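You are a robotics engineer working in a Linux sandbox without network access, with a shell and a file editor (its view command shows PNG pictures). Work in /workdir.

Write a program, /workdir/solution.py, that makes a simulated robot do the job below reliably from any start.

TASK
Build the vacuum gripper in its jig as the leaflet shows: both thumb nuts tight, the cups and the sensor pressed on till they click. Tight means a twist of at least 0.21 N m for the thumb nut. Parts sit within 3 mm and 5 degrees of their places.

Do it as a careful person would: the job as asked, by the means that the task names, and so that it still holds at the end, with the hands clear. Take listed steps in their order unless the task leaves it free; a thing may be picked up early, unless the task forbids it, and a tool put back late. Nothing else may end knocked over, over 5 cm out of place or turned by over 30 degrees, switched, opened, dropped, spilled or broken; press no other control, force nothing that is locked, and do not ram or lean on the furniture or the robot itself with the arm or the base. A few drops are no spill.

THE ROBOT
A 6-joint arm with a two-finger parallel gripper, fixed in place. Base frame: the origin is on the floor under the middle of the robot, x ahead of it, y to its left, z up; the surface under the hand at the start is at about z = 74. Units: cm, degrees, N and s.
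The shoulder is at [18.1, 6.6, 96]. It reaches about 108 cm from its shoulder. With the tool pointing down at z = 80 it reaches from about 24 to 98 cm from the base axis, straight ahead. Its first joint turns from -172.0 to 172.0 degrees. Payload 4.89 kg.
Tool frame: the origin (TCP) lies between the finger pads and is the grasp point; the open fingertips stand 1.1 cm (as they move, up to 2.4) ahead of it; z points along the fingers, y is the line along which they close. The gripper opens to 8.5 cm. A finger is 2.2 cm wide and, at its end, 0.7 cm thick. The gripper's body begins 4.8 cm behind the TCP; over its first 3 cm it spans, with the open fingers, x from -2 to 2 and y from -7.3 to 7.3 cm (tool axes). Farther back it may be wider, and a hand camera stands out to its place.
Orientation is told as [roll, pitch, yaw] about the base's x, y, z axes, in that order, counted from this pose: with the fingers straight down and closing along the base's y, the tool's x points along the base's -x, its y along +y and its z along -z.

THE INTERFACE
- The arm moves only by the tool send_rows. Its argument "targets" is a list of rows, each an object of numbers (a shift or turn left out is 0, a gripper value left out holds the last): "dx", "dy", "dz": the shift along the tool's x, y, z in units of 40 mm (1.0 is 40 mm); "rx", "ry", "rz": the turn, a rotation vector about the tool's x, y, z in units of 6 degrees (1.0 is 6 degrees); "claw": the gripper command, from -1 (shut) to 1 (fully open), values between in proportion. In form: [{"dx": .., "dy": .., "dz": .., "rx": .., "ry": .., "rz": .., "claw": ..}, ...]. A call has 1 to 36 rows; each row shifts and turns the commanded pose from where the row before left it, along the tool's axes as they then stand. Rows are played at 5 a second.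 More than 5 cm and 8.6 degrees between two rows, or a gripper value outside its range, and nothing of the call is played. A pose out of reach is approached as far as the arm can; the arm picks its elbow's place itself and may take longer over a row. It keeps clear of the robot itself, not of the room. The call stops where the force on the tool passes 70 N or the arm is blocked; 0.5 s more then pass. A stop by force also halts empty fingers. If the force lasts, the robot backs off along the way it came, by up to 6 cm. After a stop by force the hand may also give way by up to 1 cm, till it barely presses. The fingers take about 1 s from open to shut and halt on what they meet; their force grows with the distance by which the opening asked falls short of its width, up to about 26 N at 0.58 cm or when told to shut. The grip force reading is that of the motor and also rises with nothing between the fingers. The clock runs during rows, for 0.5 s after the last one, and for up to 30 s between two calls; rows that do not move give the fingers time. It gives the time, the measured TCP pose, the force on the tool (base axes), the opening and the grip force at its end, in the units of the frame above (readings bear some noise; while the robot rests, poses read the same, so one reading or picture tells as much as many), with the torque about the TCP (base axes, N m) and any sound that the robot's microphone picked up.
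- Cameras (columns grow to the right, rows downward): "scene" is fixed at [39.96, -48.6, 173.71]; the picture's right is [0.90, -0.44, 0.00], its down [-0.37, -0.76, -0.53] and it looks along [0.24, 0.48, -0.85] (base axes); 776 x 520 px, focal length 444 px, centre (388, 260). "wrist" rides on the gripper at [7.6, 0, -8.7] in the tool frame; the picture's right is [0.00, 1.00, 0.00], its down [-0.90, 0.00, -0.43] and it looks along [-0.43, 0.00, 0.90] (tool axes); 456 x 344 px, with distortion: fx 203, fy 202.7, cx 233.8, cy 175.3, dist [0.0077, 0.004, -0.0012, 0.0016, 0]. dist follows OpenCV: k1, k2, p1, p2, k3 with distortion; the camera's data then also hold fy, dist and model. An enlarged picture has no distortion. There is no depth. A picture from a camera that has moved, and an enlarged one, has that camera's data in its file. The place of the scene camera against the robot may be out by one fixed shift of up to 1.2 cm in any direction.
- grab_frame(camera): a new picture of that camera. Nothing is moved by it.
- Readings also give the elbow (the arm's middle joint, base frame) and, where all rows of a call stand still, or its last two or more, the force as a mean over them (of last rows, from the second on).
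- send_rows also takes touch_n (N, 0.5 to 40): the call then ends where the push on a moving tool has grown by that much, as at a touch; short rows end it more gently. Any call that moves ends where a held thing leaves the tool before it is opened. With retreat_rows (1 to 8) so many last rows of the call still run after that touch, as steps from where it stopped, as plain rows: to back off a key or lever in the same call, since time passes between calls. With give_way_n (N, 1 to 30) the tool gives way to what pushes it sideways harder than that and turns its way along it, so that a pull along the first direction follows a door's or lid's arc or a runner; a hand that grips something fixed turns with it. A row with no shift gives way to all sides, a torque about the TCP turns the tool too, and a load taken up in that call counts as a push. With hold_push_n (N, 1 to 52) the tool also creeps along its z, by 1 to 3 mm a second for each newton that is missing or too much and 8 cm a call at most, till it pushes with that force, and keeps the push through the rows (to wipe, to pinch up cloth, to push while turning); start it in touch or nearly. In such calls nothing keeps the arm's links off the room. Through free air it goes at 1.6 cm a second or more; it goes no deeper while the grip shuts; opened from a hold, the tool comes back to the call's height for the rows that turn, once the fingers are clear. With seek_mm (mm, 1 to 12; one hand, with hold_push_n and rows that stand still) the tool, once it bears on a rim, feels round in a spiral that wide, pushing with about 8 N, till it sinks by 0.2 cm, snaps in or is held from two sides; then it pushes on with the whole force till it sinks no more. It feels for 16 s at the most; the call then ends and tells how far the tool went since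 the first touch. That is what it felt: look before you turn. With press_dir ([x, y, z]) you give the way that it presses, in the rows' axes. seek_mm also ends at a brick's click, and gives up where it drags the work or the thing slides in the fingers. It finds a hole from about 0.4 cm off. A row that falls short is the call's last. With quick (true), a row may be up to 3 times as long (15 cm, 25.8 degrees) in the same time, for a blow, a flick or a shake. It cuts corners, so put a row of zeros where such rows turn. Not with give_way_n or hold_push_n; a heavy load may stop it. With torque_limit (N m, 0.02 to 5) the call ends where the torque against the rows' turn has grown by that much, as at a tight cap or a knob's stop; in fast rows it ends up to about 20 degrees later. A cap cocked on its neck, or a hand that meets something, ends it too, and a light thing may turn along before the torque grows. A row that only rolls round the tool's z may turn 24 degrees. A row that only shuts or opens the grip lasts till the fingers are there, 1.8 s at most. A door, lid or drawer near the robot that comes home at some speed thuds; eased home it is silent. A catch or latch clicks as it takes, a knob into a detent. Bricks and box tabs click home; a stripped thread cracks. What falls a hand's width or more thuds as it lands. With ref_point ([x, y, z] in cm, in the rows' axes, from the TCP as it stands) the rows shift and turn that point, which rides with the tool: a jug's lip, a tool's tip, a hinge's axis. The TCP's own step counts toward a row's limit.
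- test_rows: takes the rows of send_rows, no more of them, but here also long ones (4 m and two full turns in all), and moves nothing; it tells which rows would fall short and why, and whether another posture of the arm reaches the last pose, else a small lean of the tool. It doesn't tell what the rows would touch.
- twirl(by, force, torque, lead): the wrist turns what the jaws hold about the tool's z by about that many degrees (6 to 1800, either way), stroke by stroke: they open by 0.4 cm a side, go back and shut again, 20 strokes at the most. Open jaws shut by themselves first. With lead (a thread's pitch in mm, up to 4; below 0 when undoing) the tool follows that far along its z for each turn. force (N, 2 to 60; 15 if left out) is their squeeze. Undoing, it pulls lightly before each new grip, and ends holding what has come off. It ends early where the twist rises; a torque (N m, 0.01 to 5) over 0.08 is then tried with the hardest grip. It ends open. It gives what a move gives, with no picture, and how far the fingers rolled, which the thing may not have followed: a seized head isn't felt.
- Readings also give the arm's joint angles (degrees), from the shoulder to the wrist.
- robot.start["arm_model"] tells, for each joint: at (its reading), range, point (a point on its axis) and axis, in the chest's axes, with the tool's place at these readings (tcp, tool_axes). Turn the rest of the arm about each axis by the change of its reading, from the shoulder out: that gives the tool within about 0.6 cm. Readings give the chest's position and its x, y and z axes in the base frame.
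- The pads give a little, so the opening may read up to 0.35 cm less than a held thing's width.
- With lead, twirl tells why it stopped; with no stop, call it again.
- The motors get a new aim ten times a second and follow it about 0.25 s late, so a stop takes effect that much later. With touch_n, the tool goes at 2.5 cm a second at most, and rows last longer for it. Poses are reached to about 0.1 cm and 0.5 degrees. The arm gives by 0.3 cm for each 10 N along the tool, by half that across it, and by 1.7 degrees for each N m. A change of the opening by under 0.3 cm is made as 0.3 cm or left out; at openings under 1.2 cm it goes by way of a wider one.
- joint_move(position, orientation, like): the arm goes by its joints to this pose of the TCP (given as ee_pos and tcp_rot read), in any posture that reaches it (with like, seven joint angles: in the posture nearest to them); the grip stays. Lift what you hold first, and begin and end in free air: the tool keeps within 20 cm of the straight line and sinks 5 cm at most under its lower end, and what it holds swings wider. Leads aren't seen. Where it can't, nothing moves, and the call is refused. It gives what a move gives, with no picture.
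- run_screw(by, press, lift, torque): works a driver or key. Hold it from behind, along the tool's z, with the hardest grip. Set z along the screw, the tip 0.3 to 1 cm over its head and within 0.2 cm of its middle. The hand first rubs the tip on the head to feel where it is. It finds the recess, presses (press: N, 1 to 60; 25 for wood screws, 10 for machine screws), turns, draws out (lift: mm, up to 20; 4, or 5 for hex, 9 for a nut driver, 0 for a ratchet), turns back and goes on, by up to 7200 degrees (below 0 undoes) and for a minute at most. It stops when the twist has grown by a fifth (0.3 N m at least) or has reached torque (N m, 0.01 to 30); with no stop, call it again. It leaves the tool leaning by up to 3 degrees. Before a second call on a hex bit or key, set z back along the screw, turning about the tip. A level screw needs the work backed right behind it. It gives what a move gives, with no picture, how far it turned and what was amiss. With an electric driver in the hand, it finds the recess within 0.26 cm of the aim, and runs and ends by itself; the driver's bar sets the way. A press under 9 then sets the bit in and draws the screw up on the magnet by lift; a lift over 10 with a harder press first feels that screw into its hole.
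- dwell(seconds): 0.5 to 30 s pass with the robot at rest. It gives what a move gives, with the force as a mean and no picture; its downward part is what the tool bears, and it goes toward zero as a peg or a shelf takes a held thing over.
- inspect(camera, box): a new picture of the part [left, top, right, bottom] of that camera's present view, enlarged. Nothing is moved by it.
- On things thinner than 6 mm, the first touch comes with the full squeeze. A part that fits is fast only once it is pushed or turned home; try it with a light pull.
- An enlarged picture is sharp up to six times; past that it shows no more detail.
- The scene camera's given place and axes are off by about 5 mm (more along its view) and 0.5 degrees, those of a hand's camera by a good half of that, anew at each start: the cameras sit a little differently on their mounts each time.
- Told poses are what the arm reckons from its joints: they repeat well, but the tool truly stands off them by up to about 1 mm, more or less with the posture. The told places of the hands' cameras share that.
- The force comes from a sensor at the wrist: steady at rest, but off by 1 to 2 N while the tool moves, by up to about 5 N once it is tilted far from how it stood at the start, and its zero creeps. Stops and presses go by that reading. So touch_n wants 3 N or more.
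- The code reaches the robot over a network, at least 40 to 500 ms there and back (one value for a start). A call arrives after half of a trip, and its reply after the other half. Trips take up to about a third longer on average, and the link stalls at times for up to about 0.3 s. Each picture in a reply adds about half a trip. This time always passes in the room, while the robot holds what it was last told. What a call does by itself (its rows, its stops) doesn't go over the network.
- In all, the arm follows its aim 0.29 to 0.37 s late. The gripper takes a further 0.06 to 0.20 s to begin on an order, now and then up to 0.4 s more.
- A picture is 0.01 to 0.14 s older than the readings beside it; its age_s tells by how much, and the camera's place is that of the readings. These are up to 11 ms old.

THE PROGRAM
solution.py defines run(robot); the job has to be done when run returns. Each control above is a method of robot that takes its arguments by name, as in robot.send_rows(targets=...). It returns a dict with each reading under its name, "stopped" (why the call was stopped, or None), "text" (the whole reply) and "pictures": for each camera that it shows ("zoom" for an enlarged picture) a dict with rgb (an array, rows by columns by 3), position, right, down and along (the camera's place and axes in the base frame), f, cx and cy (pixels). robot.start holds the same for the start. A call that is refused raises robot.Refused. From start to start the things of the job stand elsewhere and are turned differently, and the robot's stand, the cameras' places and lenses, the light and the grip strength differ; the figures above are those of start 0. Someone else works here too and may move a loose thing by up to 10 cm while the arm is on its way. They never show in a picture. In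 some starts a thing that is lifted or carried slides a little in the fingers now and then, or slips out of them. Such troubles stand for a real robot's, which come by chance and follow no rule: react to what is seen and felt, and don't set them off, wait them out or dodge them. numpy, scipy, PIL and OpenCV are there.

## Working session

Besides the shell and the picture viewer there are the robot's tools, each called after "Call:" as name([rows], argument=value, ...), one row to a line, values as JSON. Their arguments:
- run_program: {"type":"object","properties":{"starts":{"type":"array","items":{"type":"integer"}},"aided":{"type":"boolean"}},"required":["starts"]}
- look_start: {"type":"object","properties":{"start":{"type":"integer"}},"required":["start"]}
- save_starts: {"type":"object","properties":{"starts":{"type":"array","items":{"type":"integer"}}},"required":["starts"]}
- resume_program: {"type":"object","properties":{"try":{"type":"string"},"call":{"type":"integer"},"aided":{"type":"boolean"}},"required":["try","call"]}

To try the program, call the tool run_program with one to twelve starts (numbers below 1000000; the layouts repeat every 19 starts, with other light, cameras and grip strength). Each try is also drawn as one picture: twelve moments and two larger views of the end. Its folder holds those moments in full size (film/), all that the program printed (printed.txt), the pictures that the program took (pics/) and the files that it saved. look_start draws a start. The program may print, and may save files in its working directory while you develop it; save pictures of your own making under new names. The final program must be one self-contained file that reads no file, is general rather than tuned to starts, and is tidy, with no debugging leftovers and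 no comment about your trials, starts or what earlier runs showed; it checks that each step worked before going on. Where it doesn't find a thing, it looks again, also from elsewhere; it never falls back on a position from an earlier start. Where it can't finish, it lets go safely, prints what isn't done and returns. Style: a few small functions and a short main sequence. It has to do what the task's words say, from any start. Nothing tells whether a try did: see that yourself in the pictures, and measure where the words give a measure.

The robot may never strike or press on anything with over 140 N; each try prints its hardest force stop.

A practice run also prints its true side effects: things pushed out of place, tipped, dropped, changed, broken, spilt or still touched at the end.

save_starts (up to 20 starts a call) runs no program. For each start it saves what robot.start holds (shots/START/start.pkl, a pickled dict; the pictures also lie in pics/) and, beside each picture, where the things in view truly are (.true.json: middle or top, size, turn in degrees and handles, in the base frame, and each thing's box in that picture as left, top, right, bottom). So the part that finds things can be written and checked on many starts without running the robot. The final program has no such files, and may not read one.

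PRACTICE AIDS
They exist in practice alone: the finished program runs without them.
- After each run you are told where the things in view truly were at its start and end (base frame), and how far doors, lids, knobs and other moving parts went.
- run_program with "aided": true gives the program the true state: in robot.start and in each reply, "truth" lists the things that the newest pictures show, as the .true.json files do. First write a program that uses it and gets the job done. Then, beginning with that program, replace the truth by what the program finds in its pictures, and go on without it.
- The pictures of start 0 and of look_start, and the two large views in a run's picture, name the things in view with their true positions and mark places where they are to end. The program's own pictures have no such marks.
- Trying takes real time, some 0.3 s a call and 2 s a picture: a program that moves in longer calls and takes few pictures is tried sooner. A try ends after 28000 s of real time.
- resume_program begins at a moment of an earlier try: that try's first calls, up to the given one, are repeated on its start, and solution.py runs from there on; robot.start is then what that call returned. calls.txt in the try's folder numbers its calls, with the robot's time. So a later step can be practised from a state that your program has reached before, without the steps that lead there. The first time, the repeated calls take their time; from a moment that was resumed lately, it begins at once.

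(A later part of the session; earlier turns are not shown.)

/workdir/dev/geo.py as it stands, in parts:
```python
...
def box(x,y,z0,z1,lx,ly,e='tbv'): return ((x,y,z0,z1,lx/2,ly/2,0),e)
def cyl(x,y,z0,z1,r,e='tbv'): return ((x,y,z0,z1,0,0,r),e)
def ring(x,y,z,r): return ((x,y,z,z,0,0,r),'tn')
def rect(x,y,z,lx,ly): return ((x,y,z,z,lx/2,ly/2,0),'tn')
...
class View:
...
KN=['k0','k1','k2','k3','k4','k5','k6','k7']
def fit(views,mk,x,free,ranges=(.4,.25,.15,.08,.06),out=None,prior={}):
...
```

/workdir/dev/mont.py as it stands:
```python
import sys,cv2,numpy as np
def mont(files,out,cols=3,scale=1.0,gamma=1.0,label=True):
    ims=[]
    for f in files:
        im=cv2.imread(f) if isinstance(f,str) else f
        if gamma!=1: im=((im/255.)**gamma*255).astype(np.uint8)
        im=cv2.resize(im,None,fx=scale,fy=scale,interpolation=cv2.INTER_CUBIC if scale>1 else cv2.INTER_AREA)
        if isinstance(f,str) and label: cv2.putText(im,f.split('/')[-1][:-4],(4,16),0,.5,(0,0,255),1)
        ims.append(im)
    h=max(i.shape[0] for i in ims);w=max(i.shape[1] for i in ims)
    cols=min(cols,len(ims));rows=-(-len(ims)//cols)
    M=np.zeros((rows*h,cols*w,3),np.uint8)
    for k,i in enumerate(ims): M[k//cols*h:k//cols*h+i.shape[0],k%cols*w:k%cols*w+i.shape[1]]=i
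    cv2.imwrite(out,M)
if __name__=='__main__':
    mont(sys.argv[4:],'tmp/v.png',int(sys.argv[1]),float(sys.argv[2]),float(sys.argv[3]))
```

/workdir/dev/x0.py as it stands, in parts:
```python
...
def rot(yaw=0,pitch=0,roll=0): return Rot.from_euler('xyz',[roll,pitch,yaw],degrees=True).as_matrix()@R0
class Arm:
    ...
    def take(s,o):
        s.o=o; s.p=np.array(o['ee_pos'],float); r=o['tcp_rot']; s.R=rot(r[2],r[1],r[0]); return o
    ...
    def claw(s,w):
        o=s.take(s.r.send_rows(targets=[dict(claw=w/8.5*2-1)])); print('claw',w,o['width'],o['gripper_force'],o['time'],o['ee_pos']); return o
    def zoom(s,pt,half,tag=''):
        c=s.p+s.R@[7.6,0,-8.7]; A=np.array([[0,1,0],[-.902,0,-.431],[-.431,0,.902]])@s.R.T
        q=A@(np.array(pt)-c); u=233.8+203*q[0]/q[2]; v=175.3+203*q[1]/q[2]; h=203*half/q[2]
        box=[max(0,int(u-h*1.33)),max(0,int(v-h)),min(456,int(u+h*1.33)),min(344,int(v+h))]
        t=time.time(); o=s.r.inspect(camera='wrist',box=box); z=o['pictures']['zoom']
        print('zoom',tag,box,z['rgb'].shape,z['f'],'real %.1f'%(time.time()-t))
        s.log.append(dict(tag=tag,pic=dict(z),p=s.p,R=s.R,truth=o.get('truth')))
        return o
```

View /workdir/tmp/v.png

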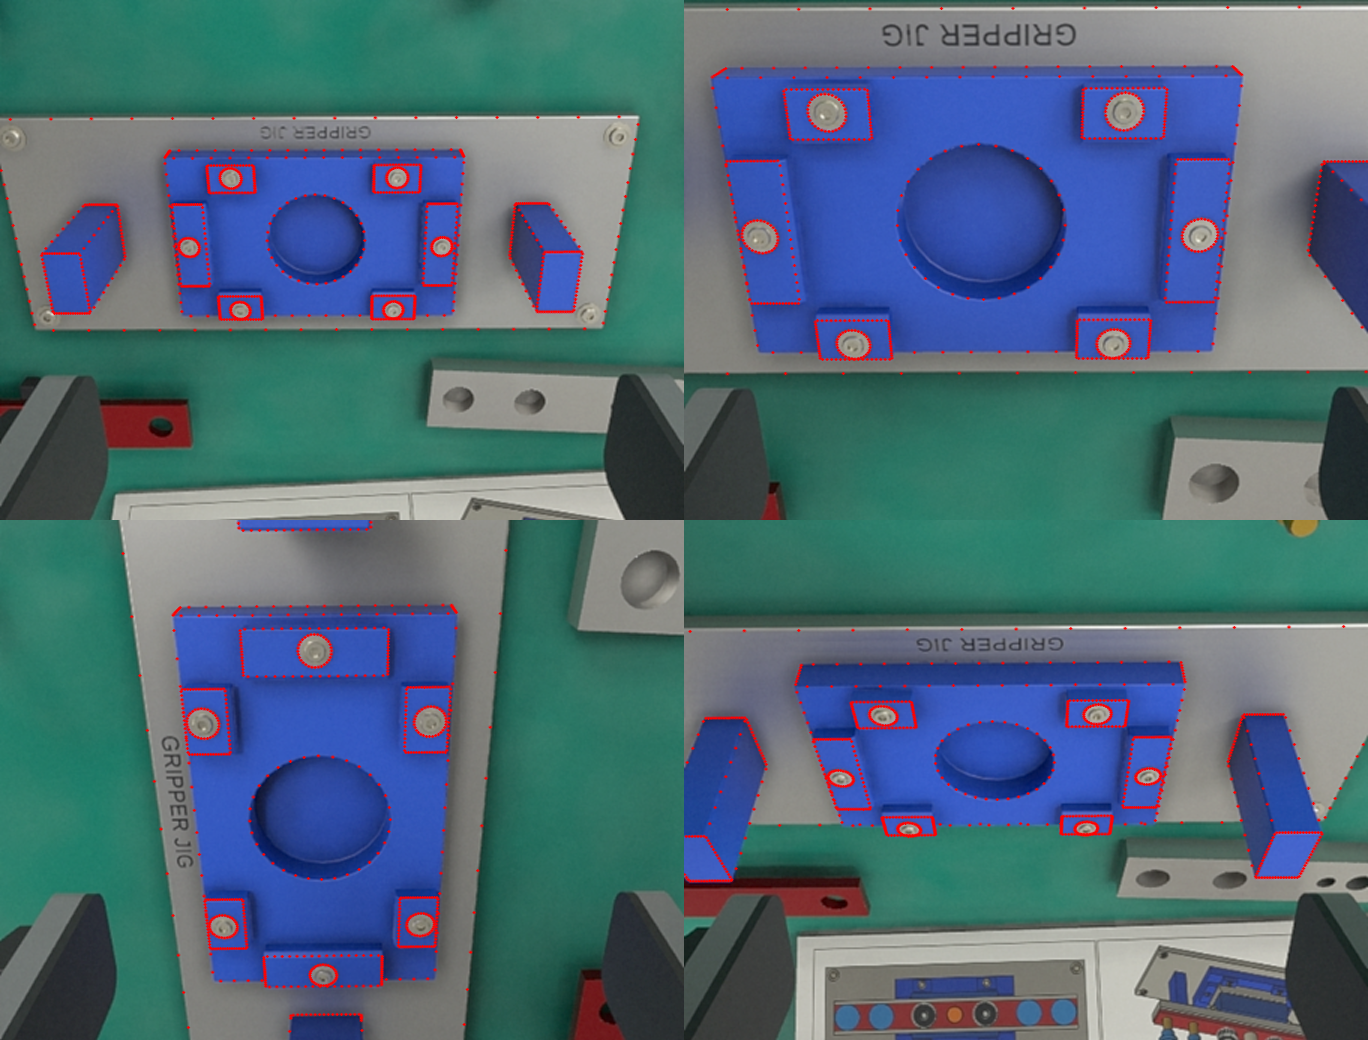

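```bash
cd /workdir; cat > tmp/g2.py <<'E'
import sys;sys.path.insert(0,'dev')
from geo import *;from mont import mont
L=pickle.load(open('runs/004_start1/log.pkl','rb'))
a,b=L[0]['pic'],L[1]['pic']
print(a['f'],a['cx'],a['cy'],b['f'],b['cx'],b['cy'])
s=b['f']/a['f']
M=np.array([[s,0,b['cx']-s*a['cx']],[0,s,b['cy']-s*a['cy']]],np.float32)
B=cv2.warpAffine(cv2.GaussianBlur(b['rgb'][...,0].astype(np.float32),(0,0),1.2),M,(456,347),flags=cv2.INTER_LINEAR|cv2.WARP_INVERSE_MAP)
A=a['rgb'][...,0].astype(np.float32)
sl=np.s_[110:230,150:310]
_,W=cv2.findTransformECC(A[sl].copy(),B[sl].copy(),np.eye(2,3,dtype=np.float32),cv2.MOTION_TRANSLATION,(3,200,1e-7))
print(W[:,2],'=> offset',W[:,2]*s/(1-s))
L=pickle.load(open('runs/005_start1/log.pkl','rb'))
V=[View(l) for l in L]
J=pickle.load(open('tmp/jig.pkl','rb'));K={n:J[n] for n in KN}
O=[]
def go(name,i,mk,x,fixed=(),show=(2,)):
    print(name)
    x={**K,'z':74.1,**x}
    pose=['x','y','z']+(['yaw'] if 'yaw' in x else [])
    x.setdefault('yaw',0)
    x,_=fit(V[i:i+4],mk,x,pose,(.4,.3,.2))
    x,ims=fit(V[i:i+4],mk,x,[n for n in x if n not in fixed and n not in KN and (n!='yaw' or n in pose)],(.15,.1,.06,.05))
    O.extend(ims[k] for k in show)
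go('flange',10,lambda p:[box(0,0,p['b'],p['t'],p['l'],p['w'])]+[q for s in(-1,1) for q in(cyl(s*p['sx'],0,p['t'],p['c'],p['r'],'bv'),ring(s*p['sx'],0,p['h'],p['r2']))],dict(x=49.3,y=-2,yaw=131,b=.8,t=2,l=9.6,w=4.8,sx=3.2,r=.36,r2=.28,c=8.7,h=8.9),('h','c'))
go('gasket',14,lambda p:[box(0,0,p['b'],1.3,p['l'],p['w']),rect(0,0,1.3,p['sl'],p['sw'])]+[ring(s*p['sx'],0,1.3,p['r']) for s in(-1,1)],dict(x=67.9,y=37.9,yaw=-89,b=1.,l=9.6,w=4.8,sx=3.4,r=.45,sl=4.2,sw=1.4))
go('manifold',18,lambda p:[box(0,0,p['b'],2.6,p['l'],p['w'])]+[ring(s*p['sx'],0,2.6,p['r']) for s in(-1,1)]+[ring(s*p['cx'],0,2.6,p['cr']) for s in(-1,0,1)],dict(x=64.3,y=24.1,yaw=-4,b=0,l=9.6,w=4.8,sx=3.4,r=.48,cx=1.7,cr=.66))
go('nut',22,lambda p:[cyl(0,0,p['b'],p['c'],p['r']),ring(0,0,1.5,p['h'])],dict(x=73.4,y=47.2,b=0,c=1.4,r=1.36,h=.43))
go('beam',26,lambda p:[box(0,0,p['b'],1.2,p['l'],p['w'])]+[ring(s*p[a],0,1.2,p[b]) for s in(-1,1) for a,b in(('sx','r'),('ax','ar'),('bx','ar'))]+[ring(s*p['cx'],0,1.2,p['cr']) for s in(-1,0,1)],dict(x=82.2,y=21.3,yaw=-93,b=0,l=27,w=3.6,sx=3.4,r=.45,cx=1.7,cr=.66,ax=8.2,bx=12,ar=.85))
go('keeper',30,lambda p:[box(0,0,p['b'],1.6,p['l'],p['w']),ring(0,0,1.6,p['cr'])]+[ring(s*p[a],0,1.6,p[b]) for s in(-1,1) for a,b in(('sx','r'),('ax','ar'),('bx','ar'))],dict(x=83,y=-18.5,yaw=-90,b=1,l=27,w=2.8,sx=3.4,r=.45,cr=.5,ax=8.2,bx=12,ar=.66))
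car=lambda p:[cyl(0,0,p['b'],p['c'],p['r']),ring(0,0,3.1,p['r2'])]
go('filter',34,car,dict(x=78.5,y=-17.1,b=.2,c=2.9,r=.6,r2=.5),show=())
go('ejector',50,car,dict(x=41.6,y=-10.1,b=.2,c=2.9,r=.6,r2=.5))
go('stem',38,lambda p:[cyl(0,0,p['b'],p['c'],p['r']),cyl(0,0,p['c'],p['d'],p['r2'],'bv'),ring(0,0,p['e'],p['r3']),cyl(0,0,p['e'],4.2,p['r4'],'v'),ring(0,0,4.35,p['r5'])],dict(x=75.9,y=-46.2,b=.1,c=.8,r=.8,r2=.6,d=3.2,e=3.5,r3=.5,r4=.38,r5=.3),('d',))
go('sensor',42,lambda p:[cyl(0,0,p['b'],p['c'],p['r']),cyl(0,0,p['c'],p['d'],p['r2'],'tv')],dict(x=65.0,y=-43.9,b=.6,c=2.4,r=.9,r2=.85,d=3.1),('z',),(1,2))
go('cup',46,lambda p:[ring(0,0,2.4,p['r']),cyl(0,0,p['b'],p['c'],p['r2'],'bv'),cyl(0,0,p['c'],p['d'],p['r3'],'b'),cyl(0,0,p['d'],2.39,1.1,'')],dict(x=51,y=-25.5,b=0,c=1,r=1.35,r2=.85,r3=1.2,d=1.2),('d',))
mont(O,'tmp/v.png',4,.66)
E
time python3 tmp/g2.py
```

```text
379.0 231.0 171.7 899.4 233.9 167.9
[-0.067  0.35 ] => offset [ 0.115 -0.604]
flange
med px [0.74, 1.23, 1.44, 0.97]
{'x': 49.309, 'y': -2.046, 'z': 74.371, 'yaw': 131.019}
med px [0.15, 0.33, 0.18, 0.23]
{'z': 74.03, 'x': 49.319, 'y': -2.043, 'yaw': 131.059, 'b': 1.024, 't': 2.35, 'l': 9.609, 'w': 4.813, 'sx': 3.394, 'r': 0.397, 'r2': 0.299}
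gasket
med px [0.49, 0.75, 0.35, 0.7]
{'x': 67.87, 'y': 37.893, 'z': 73.96, 'yaw': -89.27}
med px [0.33, 0.53, 0.2, 0.27]
{'z': 73.959, 'x': 67.864, 'y': 37.883, 'yaw': -89.247, 'b': 1.037, 'l': 9.569, 'w': 4.777, 'sx': 3.391, 'r': 0.472, 'sl': 4.434, 'sw': 1.406}
manifold
med px [0.45, 0.74, 0.74, 0.45]
{'x': 64.316, 'y': 24.071, 'z': 73.927, 'yaw': -3.588}
med px [0.24, 0.34, 0.56, 0.46]
{'z': 73.942, 'x': 64.311, 'y': 24.071, 'yaw': -3.617, 'b': 0.021, 'l': 9.548, 'w': 4.702, 'sx': 3.396, 'r': 0.479, 'cx': 1.7, 'cr': 0.65}
nut
med px [1.13, 4.2, 1.6, 1.55]
{'x': 73.389, 'y': 47.093, 'z': 73.969}
med px [0.65, 1.78, 0.47, 1.83]
{'z': 73.938, 'x': 73.407, 'y': 47.086, 'b': 0.156, 'c': 1.4, 'r': 1.392, 'h': 0.431}
beam
med px [0.23, 0.26, 0.24, 0.32]
{'x': 82.172, 'y': 21.241, 'z': 73.978, 'yaw': -93.055}
med px [0.13, 0.13, 0.15, 0.17]
{'z': 73.991, 'x': 82.167, 'y': 21.24, 'yaw': -93.055, 'b': 0.031, 'l': 26.972, 'w': 3.63, 'sx': 3.393, 'r': 0.426, 'cx': 1.696, 'cr': 0.649, 'ax': 8.184, 'bx': 11.971, 'ar': 0.815}
keeper
med px [0.27, 0.36, 0.24, 0.32]
{'x': 83.002, 'y': -18.553, 'z': 73.954, 'yaw': -90.135}
med px [0.13, 0.17, 0.11, 0.17]
{'z': 73.97, 'x': 82.996, 'y': -18.553, 'yaw': -90.144, 'b': 1.048, 'l': 26.942, 'w': 2.837, 'sx': 3.394, 'r': 0.421, 'cr': 0.475, 'ax': 8.194, 'bx': 11.99, 'ar': 0.638}
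filter
med px [1.48, 4.3, 2.21, 0.48]
{'x': 78.453, 'y': -17.194, 'z': 73.992}
med px [0.35, 2.63, 0.79, 0.63]
{'z': 73.971, 'x': 78.456, 'y': -17.202, 'b': 0.09, 'c': 2.972, 'r': 0.6, 'r2': 0.503}
ejector
med px [1.63, 2.2, 2.49, 0.68]
{'x': 41.636, 'y': -10.17, 'z': 74.006}
med px [0.57, 2.03, 0.16, 0.27]
{'z': 73.973, 'x': 41.637, 'y': -10.176, 'b': 0.093, 'c': 2.969, 'r': 0.6, 'r2': 0.502}
stem
med px [0.91, 2.06, 1.39, 0.57]
{'x': 75.911, 'y': -46.344, 'z': 74.006}
med px [0.56, 1.49, 0.82, 0.24]
{'z': 73.954, 'x': 75.913, 'y': -46.346, 'b': 0.024, 'c': 0.857, 'r': 0.794, 'r2': 0.596, 'e': 3.592, 'r3': 0.502, 'r4': 0.398, 'r5': 0.302}
sensor
med px [1.03, 1.78, 1.13, 1.21]
{'x': 64.695, 'y': -44.164, 'z': 74.053}
med px [0.88, 1.05, 0.37, 0.37]
{'x': 64.689, 'y': -44.164, 'b': 0.553, 'c': 2.433, 'r': 0.901, 'r2': 0.857, 'd': 3.088}
cup
med px [4.02, 3.55, 4.94, 4.43]
{'x': 51.019, 'y': -25.587, 'z': 74.006}
med px [0.46, 2.42, 0.11, 0.87]
{'z': 73.963, 'x': 51.04, 'y': -25.637, 'b': -0.002, 'c': 1.3, 'r': 1.406, 'r2': 0.903, 'r3': 1.306}
real	0m6.008s
user	0m8.433s
sys	0m0.291s
```

View /workdir/tmp/v.png

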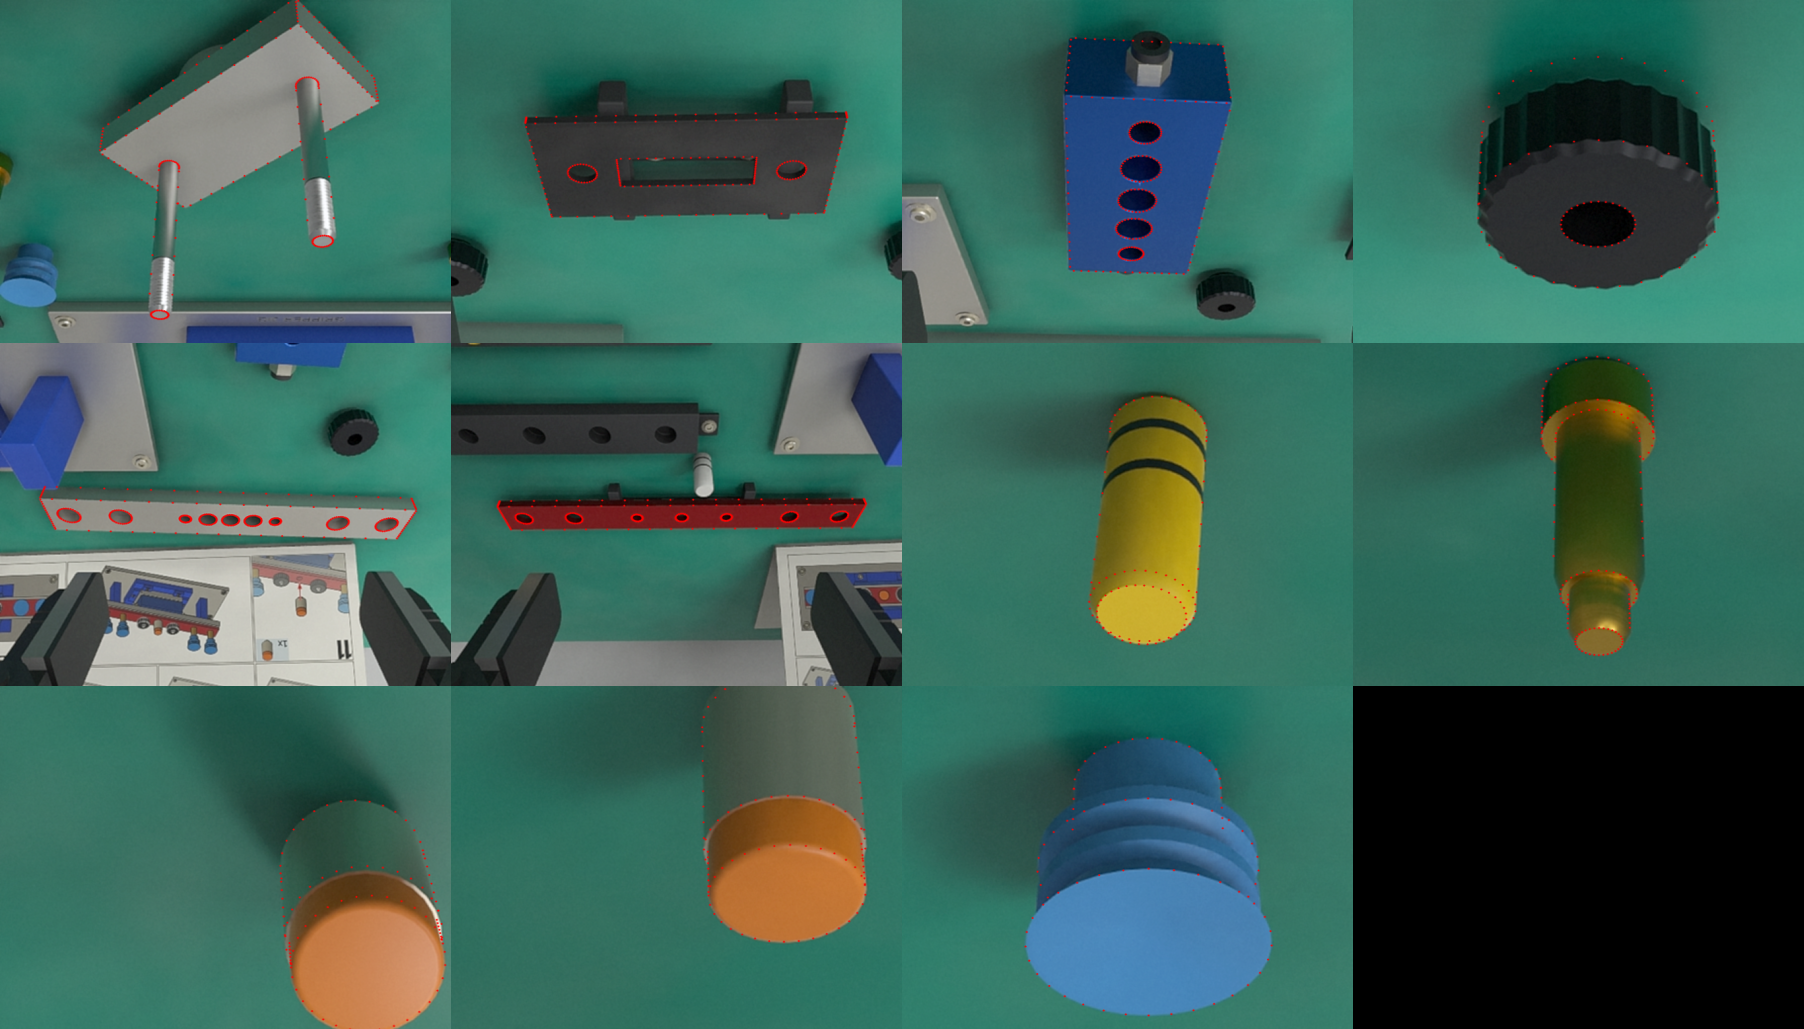

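```bash
cd /workdir
cat dev/x0.py > solution.py; cat >> solution.py <<'E'
def scene(a,half,tag,back=10):
    c=a.r.start['pictures']['scene']; q=np.array([c['right'],c['down'],c['along']])@(a.p-a.R[:,2]*back-c['position'])
    u,v=c['cx']+c['f']*q[0]/q[2],c['cy']+c['f']*q[1]/q[2]; h=c['f']*half/q[2]
    o=a.r.inspect(camera='scene',box=[max(0,int(u-h*1.2)),max(0,int(v-h)),min(776,int(u+h*1.2)),min(520,int(v+h))])
    a.log.append(dict(tag=tag,pic=dict(o['pictures']['zoom']),p=a.p,R=a.R,w=a.o['width']))
def run(robot):
    a=Arm(robot)
    c=np.array(robot.start['pictures']['scene']['position'])
    P=np.array([66,18,92.]); v=P+[0,0,8]-c; v/=np.linalg.norm(v)
    z=np.array([0,0,-1.]); z-=v*(z@v); z/=np.linalg.norm(z)
    a.go([60,0,102],rot(0))
    R=np.c_[-v,np.cross(z,-v),z]
    a.go(P,R); a.go(P,R)
    for w in (8.5,5,3,1.2):
        a.claw(w); a.take(robot.dwell(seconds=.5)); scene(a,9,'front',6)
        a.zoom(a.p+a.R[:,2],4.5,'fing')
    R=np.c_[np.cross(v,z),v,z]
    a.go(P,R); a.go(P,R); scene(a,15,'side',12)
    a.go([68,2,92],rot(0))
    for box in ([0,0,456,344],[120,60,348,232],[180,110,294,196],[200,130,276,187],[130,100,244,186],[200,60,260,200]):
        o=robot.inspect(camera='wrist',box=box); a.log.append(dict(tag='conv',pic=dict(o['pictures']['zoom']),box=box))
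    for d in ([0,0,0],[.02,0,0],[.02,0,0],[0,.05,0],[0,.05,0],[0,-.05,0],[0,0,-.5],[0,0,-.5],[0,0,-1],[0,0,-2],[0,0,2],[3,0,0],[0,0,0],[0,0,0]):
        a.go(a.p+d,a.R)
    for i in range(3): a.go([72,4,92],rot(0))
    for i in range(3): a.go([72,4,92],rot(90))
    a.go([72,4,88],rot(90),step=.5)
    a.go([72,4,84],rot(90),step=.5,touch_n=5)
    for i in range(3):
        a.take(robot.send_rows(targets=[{}]));print(a.p,a.o['tcp_rot'])
    pickle.dump(a.log,open('log.pkl','wb'))
E
sed -i "s/^        print('zoom'/        0 and print('zoom'/" solution.py
```

```text
(no output)
```

Call:
run_program(starts=[10])

```text
start 10: the program ran to its end; ended at 58 s after 54 calls; force stops 0; side effects: none; picture: runs/006_start10/film.png
truly, at the start (base frame, cm): arm flange middle [62.8, 31.8, 78.5], turned 67.0 degrees; flat gasket middle [73.0, 38.5, 75.2], turned -90.0 degrees; vacuum manifold middle [61.2, 17.5, 75.3], turned 131.0 degrees; gripper beam middle [88.3, 25.3, 74.6], turned -73.0 degrees; keeper strip middle [88.0, -20.6, 75.3], turned -91.0 degrees; ejector cartridge middle [75.8, -22.3, 75.6], turned -165.0 degrees; filter cartridge middle [56.4, -10.2, 75.6], turned -176.0 degrees; ejector cartridge middle [77.8, -15.7, 75.6], turned -142.0 degrees; cup stem middle [69.3, -15.0, 76.2], turned 154.0 degrees; cup stem middle [88.4, 0.9, 76.2], turned 70.0 degrees; cup stem middle [70.3, -7.6, 76.2], turned 36.0 degrees; cup stem middle [74.1, -40.8, 76.2], turned -176.0 degrees; thumb nut middle [86.7, 7.8, 74.7], turned 31.0 degrees; thumb nut middle [70.1, 48.5, 74.7], turned -84.0 degrees; suction cup middle [58.9, 5.8, 75.2], turned 177.0 degrees; suction cup middle [56.5, -20.0, 75.2], turned -142.0 degrees
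truly, at the end (base frame, cm): arm flange middle [62.8, 31.8, 78.5], turned 67.0 degrees; flat gasket middle [73.0, 38.5, 75.2], turned -90.0 degrees; vacuum manifold middle [61.2, 17.5, 75.3], turned 131.0 degrees; gripper beam middle [88.3, 25.3, 74.6], turned -73.0 degrees; keeper strip middle [88.0, -20.6, 75.3], turned -91.0 degrees; ejector cartridge middle [75.8, -22.3, 75.6], turned -165.0 degrees; filter cartridge middle [56.4, -10.2, 75.6], turned -176.0 degrees; ejector cartridge middle [77.8, -15.7, 75.6], turned -142.0 degrees; cup stem middle [69.3, -15.0, 76.2], turned 154.0 degrees; cup stem middle [88.4, 0.9, 76.2], turned 70.0 degrees; cup stem middle [70.3, -7.6, 76.2], turned 36.0 degrees; cup stem middle [74.1, -40.8, 76.2], turned -176.0 degrees; thumb nut middle [86.7, 7.8, 74.7], turned 31.0 degrees; thumb nut middle [70.1, 48.5, 74.7], turned -84.0 degrees; suction cup middle [58.9, 5.8, 75.2], turned 177.0 degrees; suction cup middle [56.5, -20.0, 75.2], turned -142.0 degrees
, -0.7, -0.1] t 20.6 real 1.9 []
go [66. 18. 92.] err [-0.02  0.03  0.03] [ 0.29 -0.01  0.18] None [0.0, -0.5, 0.2] t 21.6 real 0.7 []
go [68  2 92] err [-0.08  0.    0.03] [-0.2  0.1 -0.1] None [0.1, 0.1, 0.3] t 26.5 real 2.4 []
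go [67.92  2.   92.03] err [0.01 0.01 0.01] [-0.   0.   0.1] None [0.0, 0.0, 0.2] t 28.5 real 0.7 []
go [67.95  2.01 92.04] err [-0.02  0.    0.  ] [0. 0. 0.] None [0.0, 0.0, 0.1] t 29.5 real 0.7 []
go [67.95  2.01 92.04] err [-0.02  0.    0.  ] [0. 0. 0.] None [-0.1, 0.0, 0.1] t 30.5 real 0.6 []
go [67.93  2.06 92.04] err [ 0.   -0.05  0.  ] [0. 0. 0.] None [0.0, 0.0, 0.2] t 31.5 real 0.5 []
go [67.93  2.06 92.04] err [ 0.   -0.05  0.  ] [0. 0. 0.] None [0.0, 0.1, 0.0] t 32.5 real 0.5 []
go [67.93  1.96 92.04] err [0.   0.05 0.  ] [0. 0. 0.] None [0.1, -0.1, 0.2] t 33.5 real 1.2 []
go [67.93  2.01 91.54] err [ 0.01  0.   -0.01] [0. 0. 0.] None [0.1, -0.2, 0.2] t 34.5 real 0.6 []
go [67.94  2.01 91.03] err [ 0.01  0.02 -0.04] [0. 0. 0.] None [0.0, -0.2, 0.2] t 35.5 real 0.7 []
go [67.95  2.03 89.99] err [ 0.   -0.02  0.  ] [0. 0. 0.] None [0.1, 0.0, 0.4] t 36.5 real 0.5 []
go [67.95  2.01 87.99] err [0.01 0.   0.  ] [0. 0. 0.] None [0.1, -0.1, 0.1] t 37.5 real 0.6 []
go [67.96  2.01 89.99] err [0.   0.   0.03] [ 0.  -0.1 -0. ] None [0.2, 0.1, 0.0] t 38.5 real 1.2 []
go [70.96  2.01 90.02] err [-0.02 -0.01 -0.02] [-0.   0.2  0. ] None [0.1, -0.2, -0.1] t 39.5 real 0.6 []
go [70.94  2.   90.  ] err [-0.01  0.   -0.02] [-0.  -0.1  0. ] None [-0.3, -0.2, -0.2] t 40.5 real 0.5 []
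go [70.93  2.   89.98] err [0. 0. 0.] [0. 0. 0.] None [-0.4, -0.2, -0.2] t 41.5 real 0.5 []
go [72  4 92] err [ 0.06 -0.03  0.05] [-0.2  0.1  0. ] None [0.0, -0.1, -0.1] t 42.5 real 0.5 []
go [72  4 92] err [ 0.01  0.06 -0.07] [-0.2  0.1  0. ] None [-0.1, -0.4, -0.3] t 43.5 real 1.1 []
go [72  4 92] err [-0.04 -0.02  0.02] [ 0.2 -0.3  0. ] None [0.3, 0.2, -0.4] t 44.6 real 0.6 []
go [72  4 92] err [ 0.01 -0.01  0.06] [ 0.2  0.4 -0.1] None [0.1, 0.0, -0.1] t 48.0 real 2.1 []
go [72  4 92] err [-0.01  0.01 -0.07] [ 0.1 -0.3 -0.1] None [0.1, 0.2, 0.1] t 49.0 real 1.3 []
go [72  4 92] err [0.   0.   0.06] [-0.2  0.1 -0.1] None [0.1, 0.2, -0.2] t 50.0 real 0.7 []
go [72  4 88] err [-0.04 -0.01  0.01] [-0.2  0.1 -0.1] None [-0.2, -0.3, 0.2] t 52.6 real 1.5 []
go [72  4 84] err [-0.02 -0.01 -0.04] [ 0.  -0.1  0.2] None [-0.3, 0.0, 0.0] t 55.2 real 1.5 []
[71.98  3.99 83.94] [-0.1, 0.0, 90.2]
[71.98  3.99 83.95] [-0.1, 0.0, 90.2]
[71.98  3.99 83.94] [-0.1, 0.0, 90.2]
```

```bash
cd /workdir; d=$(ls -d runs/* | tail -1); head -12 $d/printed.txt; cat > tmp/h.py <<E
import pickle,sys,cv2,numpy as np
sys.path.insert(0,'dev')
from mont import mont
L=pickle.load(open('$d/log.pkl','rb'))
ims=[]
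for l in L:
    if l['tag'] in('front','side'):
        c=l['pic'];A=np.array([c['right'],c['down'],c['along']]);K=np.array([[c['f'],0,c['cx']],[0,c['f'],c['cy']],[0,0,1]])@A
        ax=l['R'][:,1 if l['tag']=='front' else 0];s=30 if l['tag']=='front' else 18
        H=K@np.c_[ax/s,l['R'][:,2]/s,l['p']-c['position']-ax*300/s-l['R'][:,2]*(480/s)]
        im=cv2.warpPerspective(((c['rgb'][:,:,::-1]/255.)**.55*255).astype(np.uint8),H,(600,600),flags=cv2.WARP_INVERSE_MAP|cv2.INTER_CUBIC)
        for k in range(-30,30,2):
            cv2.line(im,(300+k*s,0),(300+k*s,600),(0,0,255) if k==0 else (0,200,255),1);cv2.line(im,(0,480+k*s),(600,480+k*s),(0,0,255) if k==0 else (0,200,255),1)
        ims.append(im)
mont(ims,'tmp/v.png',3)
C=[l['pic'] for l in L if l['tag']=='conv']
for l in L:
    if l['tag']=='conv': c=l['pic'];print(l['box'],c['rgb'].shape,c['f'],c['cx'],c['cy'])
for i,j in((0,1),(0,2),(1,2),(1,3),(2,3),(1,4),(1,5)):
    a,b=C[i],C[j];s=b['f']/a['f']
    M=np.array([[s,0,b['cx']-s*a['cx']],[0,s,b['cy']-s*a['cy']]],np.float32)
    B=cv2.warpAffine(cv2.GaussianBlur(b['rgb'][...,0].astype(np.float32),(0,0),.5*s),M,a['rgb'].shape[1::-1],flags=cv2.INTER_LINEAR|cv2.WARP_INVERSE_MAP)
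    x0,y0=np.ceil(-M[:,2]/s+3).astype(int);x1,y1=((np.array(b['rgb'].shape[1::-1])-M[:,2])/s-3).astype(int)
    sl=np.s_[y0:y1,x0:x1];A=a['rgb'][...,0].astype(np.float32)
    _,W=cv2.findTransformECC(A[sl].copy(),B[sl].copy(),np.eye(2,3,dtype=np.float32),cv2.MOTION_TRANSLATION,(3,200,1e-7))
    print(i,j,W[:,2],'=> offset',W[:,2]*s/(1-s))
E
python3 tmp/h.py
```

```text
go [ 60   0 102] err [ 0.   -0.    0.04] [-0.1  0.1  0. ] None [0.1, -0.6, 0.5] t 2.6 real 1.9 []
go [66. 18. 92.] err [ 0.06 -0.01  0.02] [ 0.01  0.01 -0.02] None [0.1, -0.5, 0.0] t 5.0 real 1.5 []
go [66. 18. 92.] err [ 0.05 -0.02  0.04] [ 0.07 -0.06 -0.17] None [0.2, -0.8, 0.0] t 6.0 real 0.6 []
claw 8.5 8.52 0.1 7.0 [66.05, 17.98, 92.04]
claw 5 5.04 0.1 10.0 [66.05, 17.98, 92.04]
claw 3 3.04 0.1 12.9 [66.05, 17.98, 92.03]
claw 1.2 1.2 0.0 15.7 [66.05, 17.98, 92.03]
go [66. 18. 92.] err [ 0.04 -0.03  0.04] [-0.07 -0.2   0.18] None [0.0, -0.7, -0.1] t 20.6 real 1.9 []
go [66. 18. 92.] err [-0.02  0.03  0.03] [ 0.29 -0.01  0.18] None [0.0, -0.5, 0.2] t 21.6 real 0.7 []
go [68  2 92] err [-0.08  0.    0.03] [-0.2  0.1 -0.1] None [0.1, 0.1, 0.3] t 26.5 real 2.4 []
go [67.92  2.   92.03] err [0.01 0.01 0.01] [-0.   0.   0.1] None [0.0, 0.0, 0.2] t 28.5 real 0.7 []
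go [67.95  2.01 92.04] err [-0.02  0.    0.  ] [0. 0. 0.] None [0.0, 0.0, 0.1] t 29.5 real 0.7 []
[0, 0, 456, 344] (347, 456, 3) 205.9 234.6 176.1
[120, 60, 348, 232] (347, 456, 3) 407.3 228.1 231.6
[180, 110, 294, 196] (347, 456, 3) 812.6 215.6 262.4
[200, 130, 276, 187] (347, 456, 3) 1218.9 202.8 274.2
[130, 100, 244, 186] (347, 456, 3) 812.0 415.2 302.2
[200, 60, 260, 200] (347, 456, 3) 504.1 237.4 285.2
0 1 [0.16072464 0.12047393] => offset [-0.32504046 -0.24363968]
0 2 [0.32314512 0.32062626] => offset [-0.43281314 -0.42943943]
1 2 [0.13893057 0.34176323] => offset [-0.27854672 -0.68521297]
1 3 [0.3621694  0.32558307] => offset [-0.5439235 -0.4889764]
2 3 [ 0.10437167 -0.07939935] => offset [-0.31311503  0.23819804]
1 4 [0.4950843  0.27990147] => offset [-0.9933492  -0.56160116]
1 5 [0.08999602 0.11493748] => offset [-0.46866733 -0.59855354]
```

View /workdir/tmp/v.png

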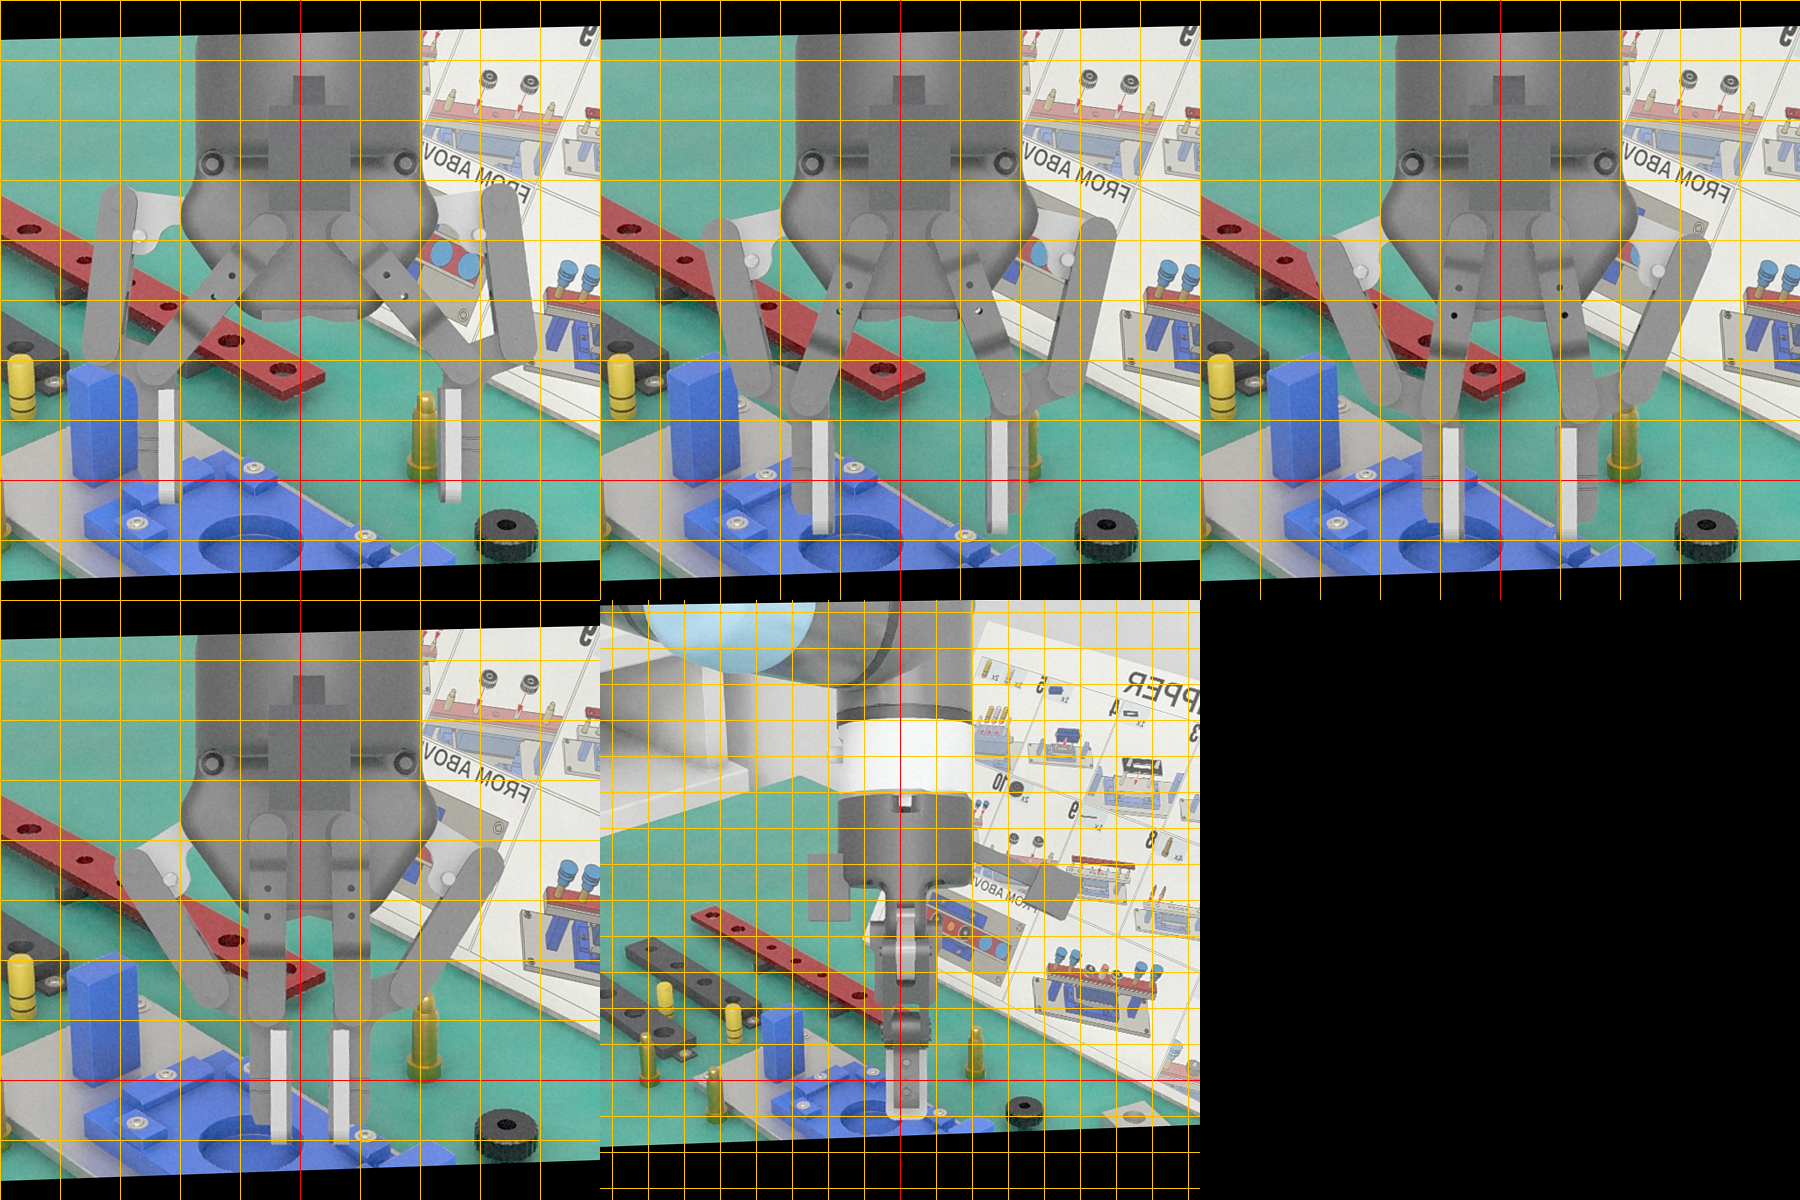

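```bash
cd /workdir
cat dev/x0.py > solution.py; cat >> solution.py <<'E'
def run(robot):
    a=Arm(robot); out=[]
    a.go([60,0,102],rot(0)); a.go([68,2,92],rot(90))
    M=[None]
    def pose():
        c=robot.inspect(camera='wrist',box=[200,130,276,187])['pictures']['zoom']
        A=np.array([c['right'],c['down'],c['along']])
        if M[0] is None: M[0]=(A,a.p.copy())
        return np.r_[(a.p-M[0][1])*10,np.degrees(Rot.from_matrix(A.T@M[0][0]).as_rotvec())]
    pose(); cum=np.zeros(6)
    def step(d,n=1):
        d=np.array(d,float); cum[:]+=d
        v=a.R.T@d[:3]/40/n; w=a.R.T@d[3:]/6/n
        a.take(robot.send_rows(targets=[dict(zip('dx dy dz rx ry rz'.split(),map(float,np.r_[v,w])))]*n))
        p=pose(); out.append(' '.join('%6.2f'%x for x in cum)+' | '+' '.join('%5.2f'%x for x in p-cum))
    for s,n in((.3,6),(-.3,7)):
        for i in range(n): step([0,s,0,0,0,0])
    for s,n in((.3,5),(-.3,6)):
        for i in range(n): step([s,0,0,0,0,0])
    for s,n in((.1,6),(-.1,8)):
        for i in range(n): step([0,0,0,s,0,s])
    for i in range(2):
        step([0,0,-20,0,0,0],5); step([0,0,-10,0,0,0],5); step([0,0,-10,0,0,0],5); step([0,0,40,0,0,0],2)
    for i in range(2):
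        step([0,30,0,0,0,3],2); step([0,-30,0,0,0,-3],6)
    open('out.txt','w').write('\n'.join(out))
E
```

```text
(no output)
```

Call:
run_program(starts=[10])

```text
start 10: the program ran to its end; ended at 72 s after 103 calls; force stops 0; side effects: none; picture: runs/007_start10/film.png
truly, at the start (base frame, cm): arm flange middle [62.8, 31.8, 78.5], turned 67.0 degrees; flat gasket middle [73.0, 38.5, 75.2], turned -90.0 degrees; vacuum manifold middle [61.2, 17.5, 75.3], turned 131.0 degrees; gripper beam middle [88.3, 25.3, 74.6], turned -73.0 degrees; keeper strip middle [88.0, -20.6, 75.3], turned -91.0 degrees; ejector cartridge middle [75.8, -22.3, 75.6], turned -165.0 degrees; filter cartridge middle [56.4, -10.2, 75.6], turned -176.0 degrees; ejector cartridge middle [77.8, -15.7, 75.6], turned -142.0 degrees; cup stem middle [69.3, -15.0, 76.2], turned 154.0 degrees; cup stem middle [88.4, 0.9, 76.2], turned 70.0 degrees; cup stem middle [70.3, -7.6, 76.2], turned 36.0 degrees; cup stem middle [74.1, -40.8, 76.2], turned -176.0 degrees; thumb nut middle [86.7, 7.8, 74.7], turned 31.0 degrees; thumb nut middle [70.1, 48.5, 74.7], turned -84.0 degrees; suction cup middle [58.9, 5.8, 75.2], turned 177.0 degrees; suction cup middle [56.5, -20.0, 75.2], turned -142.0 degrees
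truly, at the end (base frame, cm): arm flange middle [62.8, 31.8, 78.5], turned 67.0 degrees; flat gasket middle [73.0, 38.5, 75.2], turned -90.0 degrees; vacuum manifold middle [61.2, 17.5, 75.3], turned 131.0 degrees; gripper beam middle [88.3, 25.3, 74.6], turned -73.0 degrees; keeper strip middle [88.0, -20.6, 75.3], turned -91.0 degrees; ejector cartridge middle [75.8, -22.3, 75.6], turned -165.0 degrees; filter cartridge middle [56.4, -10.2, 75.6], turned -176.0 degrees; ejector cartridge middle [77.8, -15.7, 75.6], turned -142.0 degrees; cup stem middle [69.3, -15.0, 76.2], turned 154.0 degrees; cup stem middle [88.4, 0.9, 76.2], turned 70.0 degrees; cup stem middle [70.3, -7.6, 76.2], turned 36.0 degrees; cup stem middle [74.1, -40.8, 76.2], turned -176.0 degrees; thumb nut middle [86.7, 7.8, 74.7], turned 31.0 degrees; thumb nut middle [70.1, 48.5, 74.7], turned -84.0 degrees; suction cup middle [58.9, 5.8, 75.2], turned 177.0 degrees; suction cup middle [56.5, -20.0, 75.2], turned -142.0 degrees
go [ 60   0 102] err [ 0.   -0.    0.04] [-0.1  0.1  0. ] None [0.1, -0.6, 0.5] t 2.6 real 1.8 []
go [68  2 92] err [ 0.07 -0.01  0.07] [ 0.1  0.2 -0.1] None [-0.1, -0.6, 0.3] t 6.0 real 2.2 []
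```

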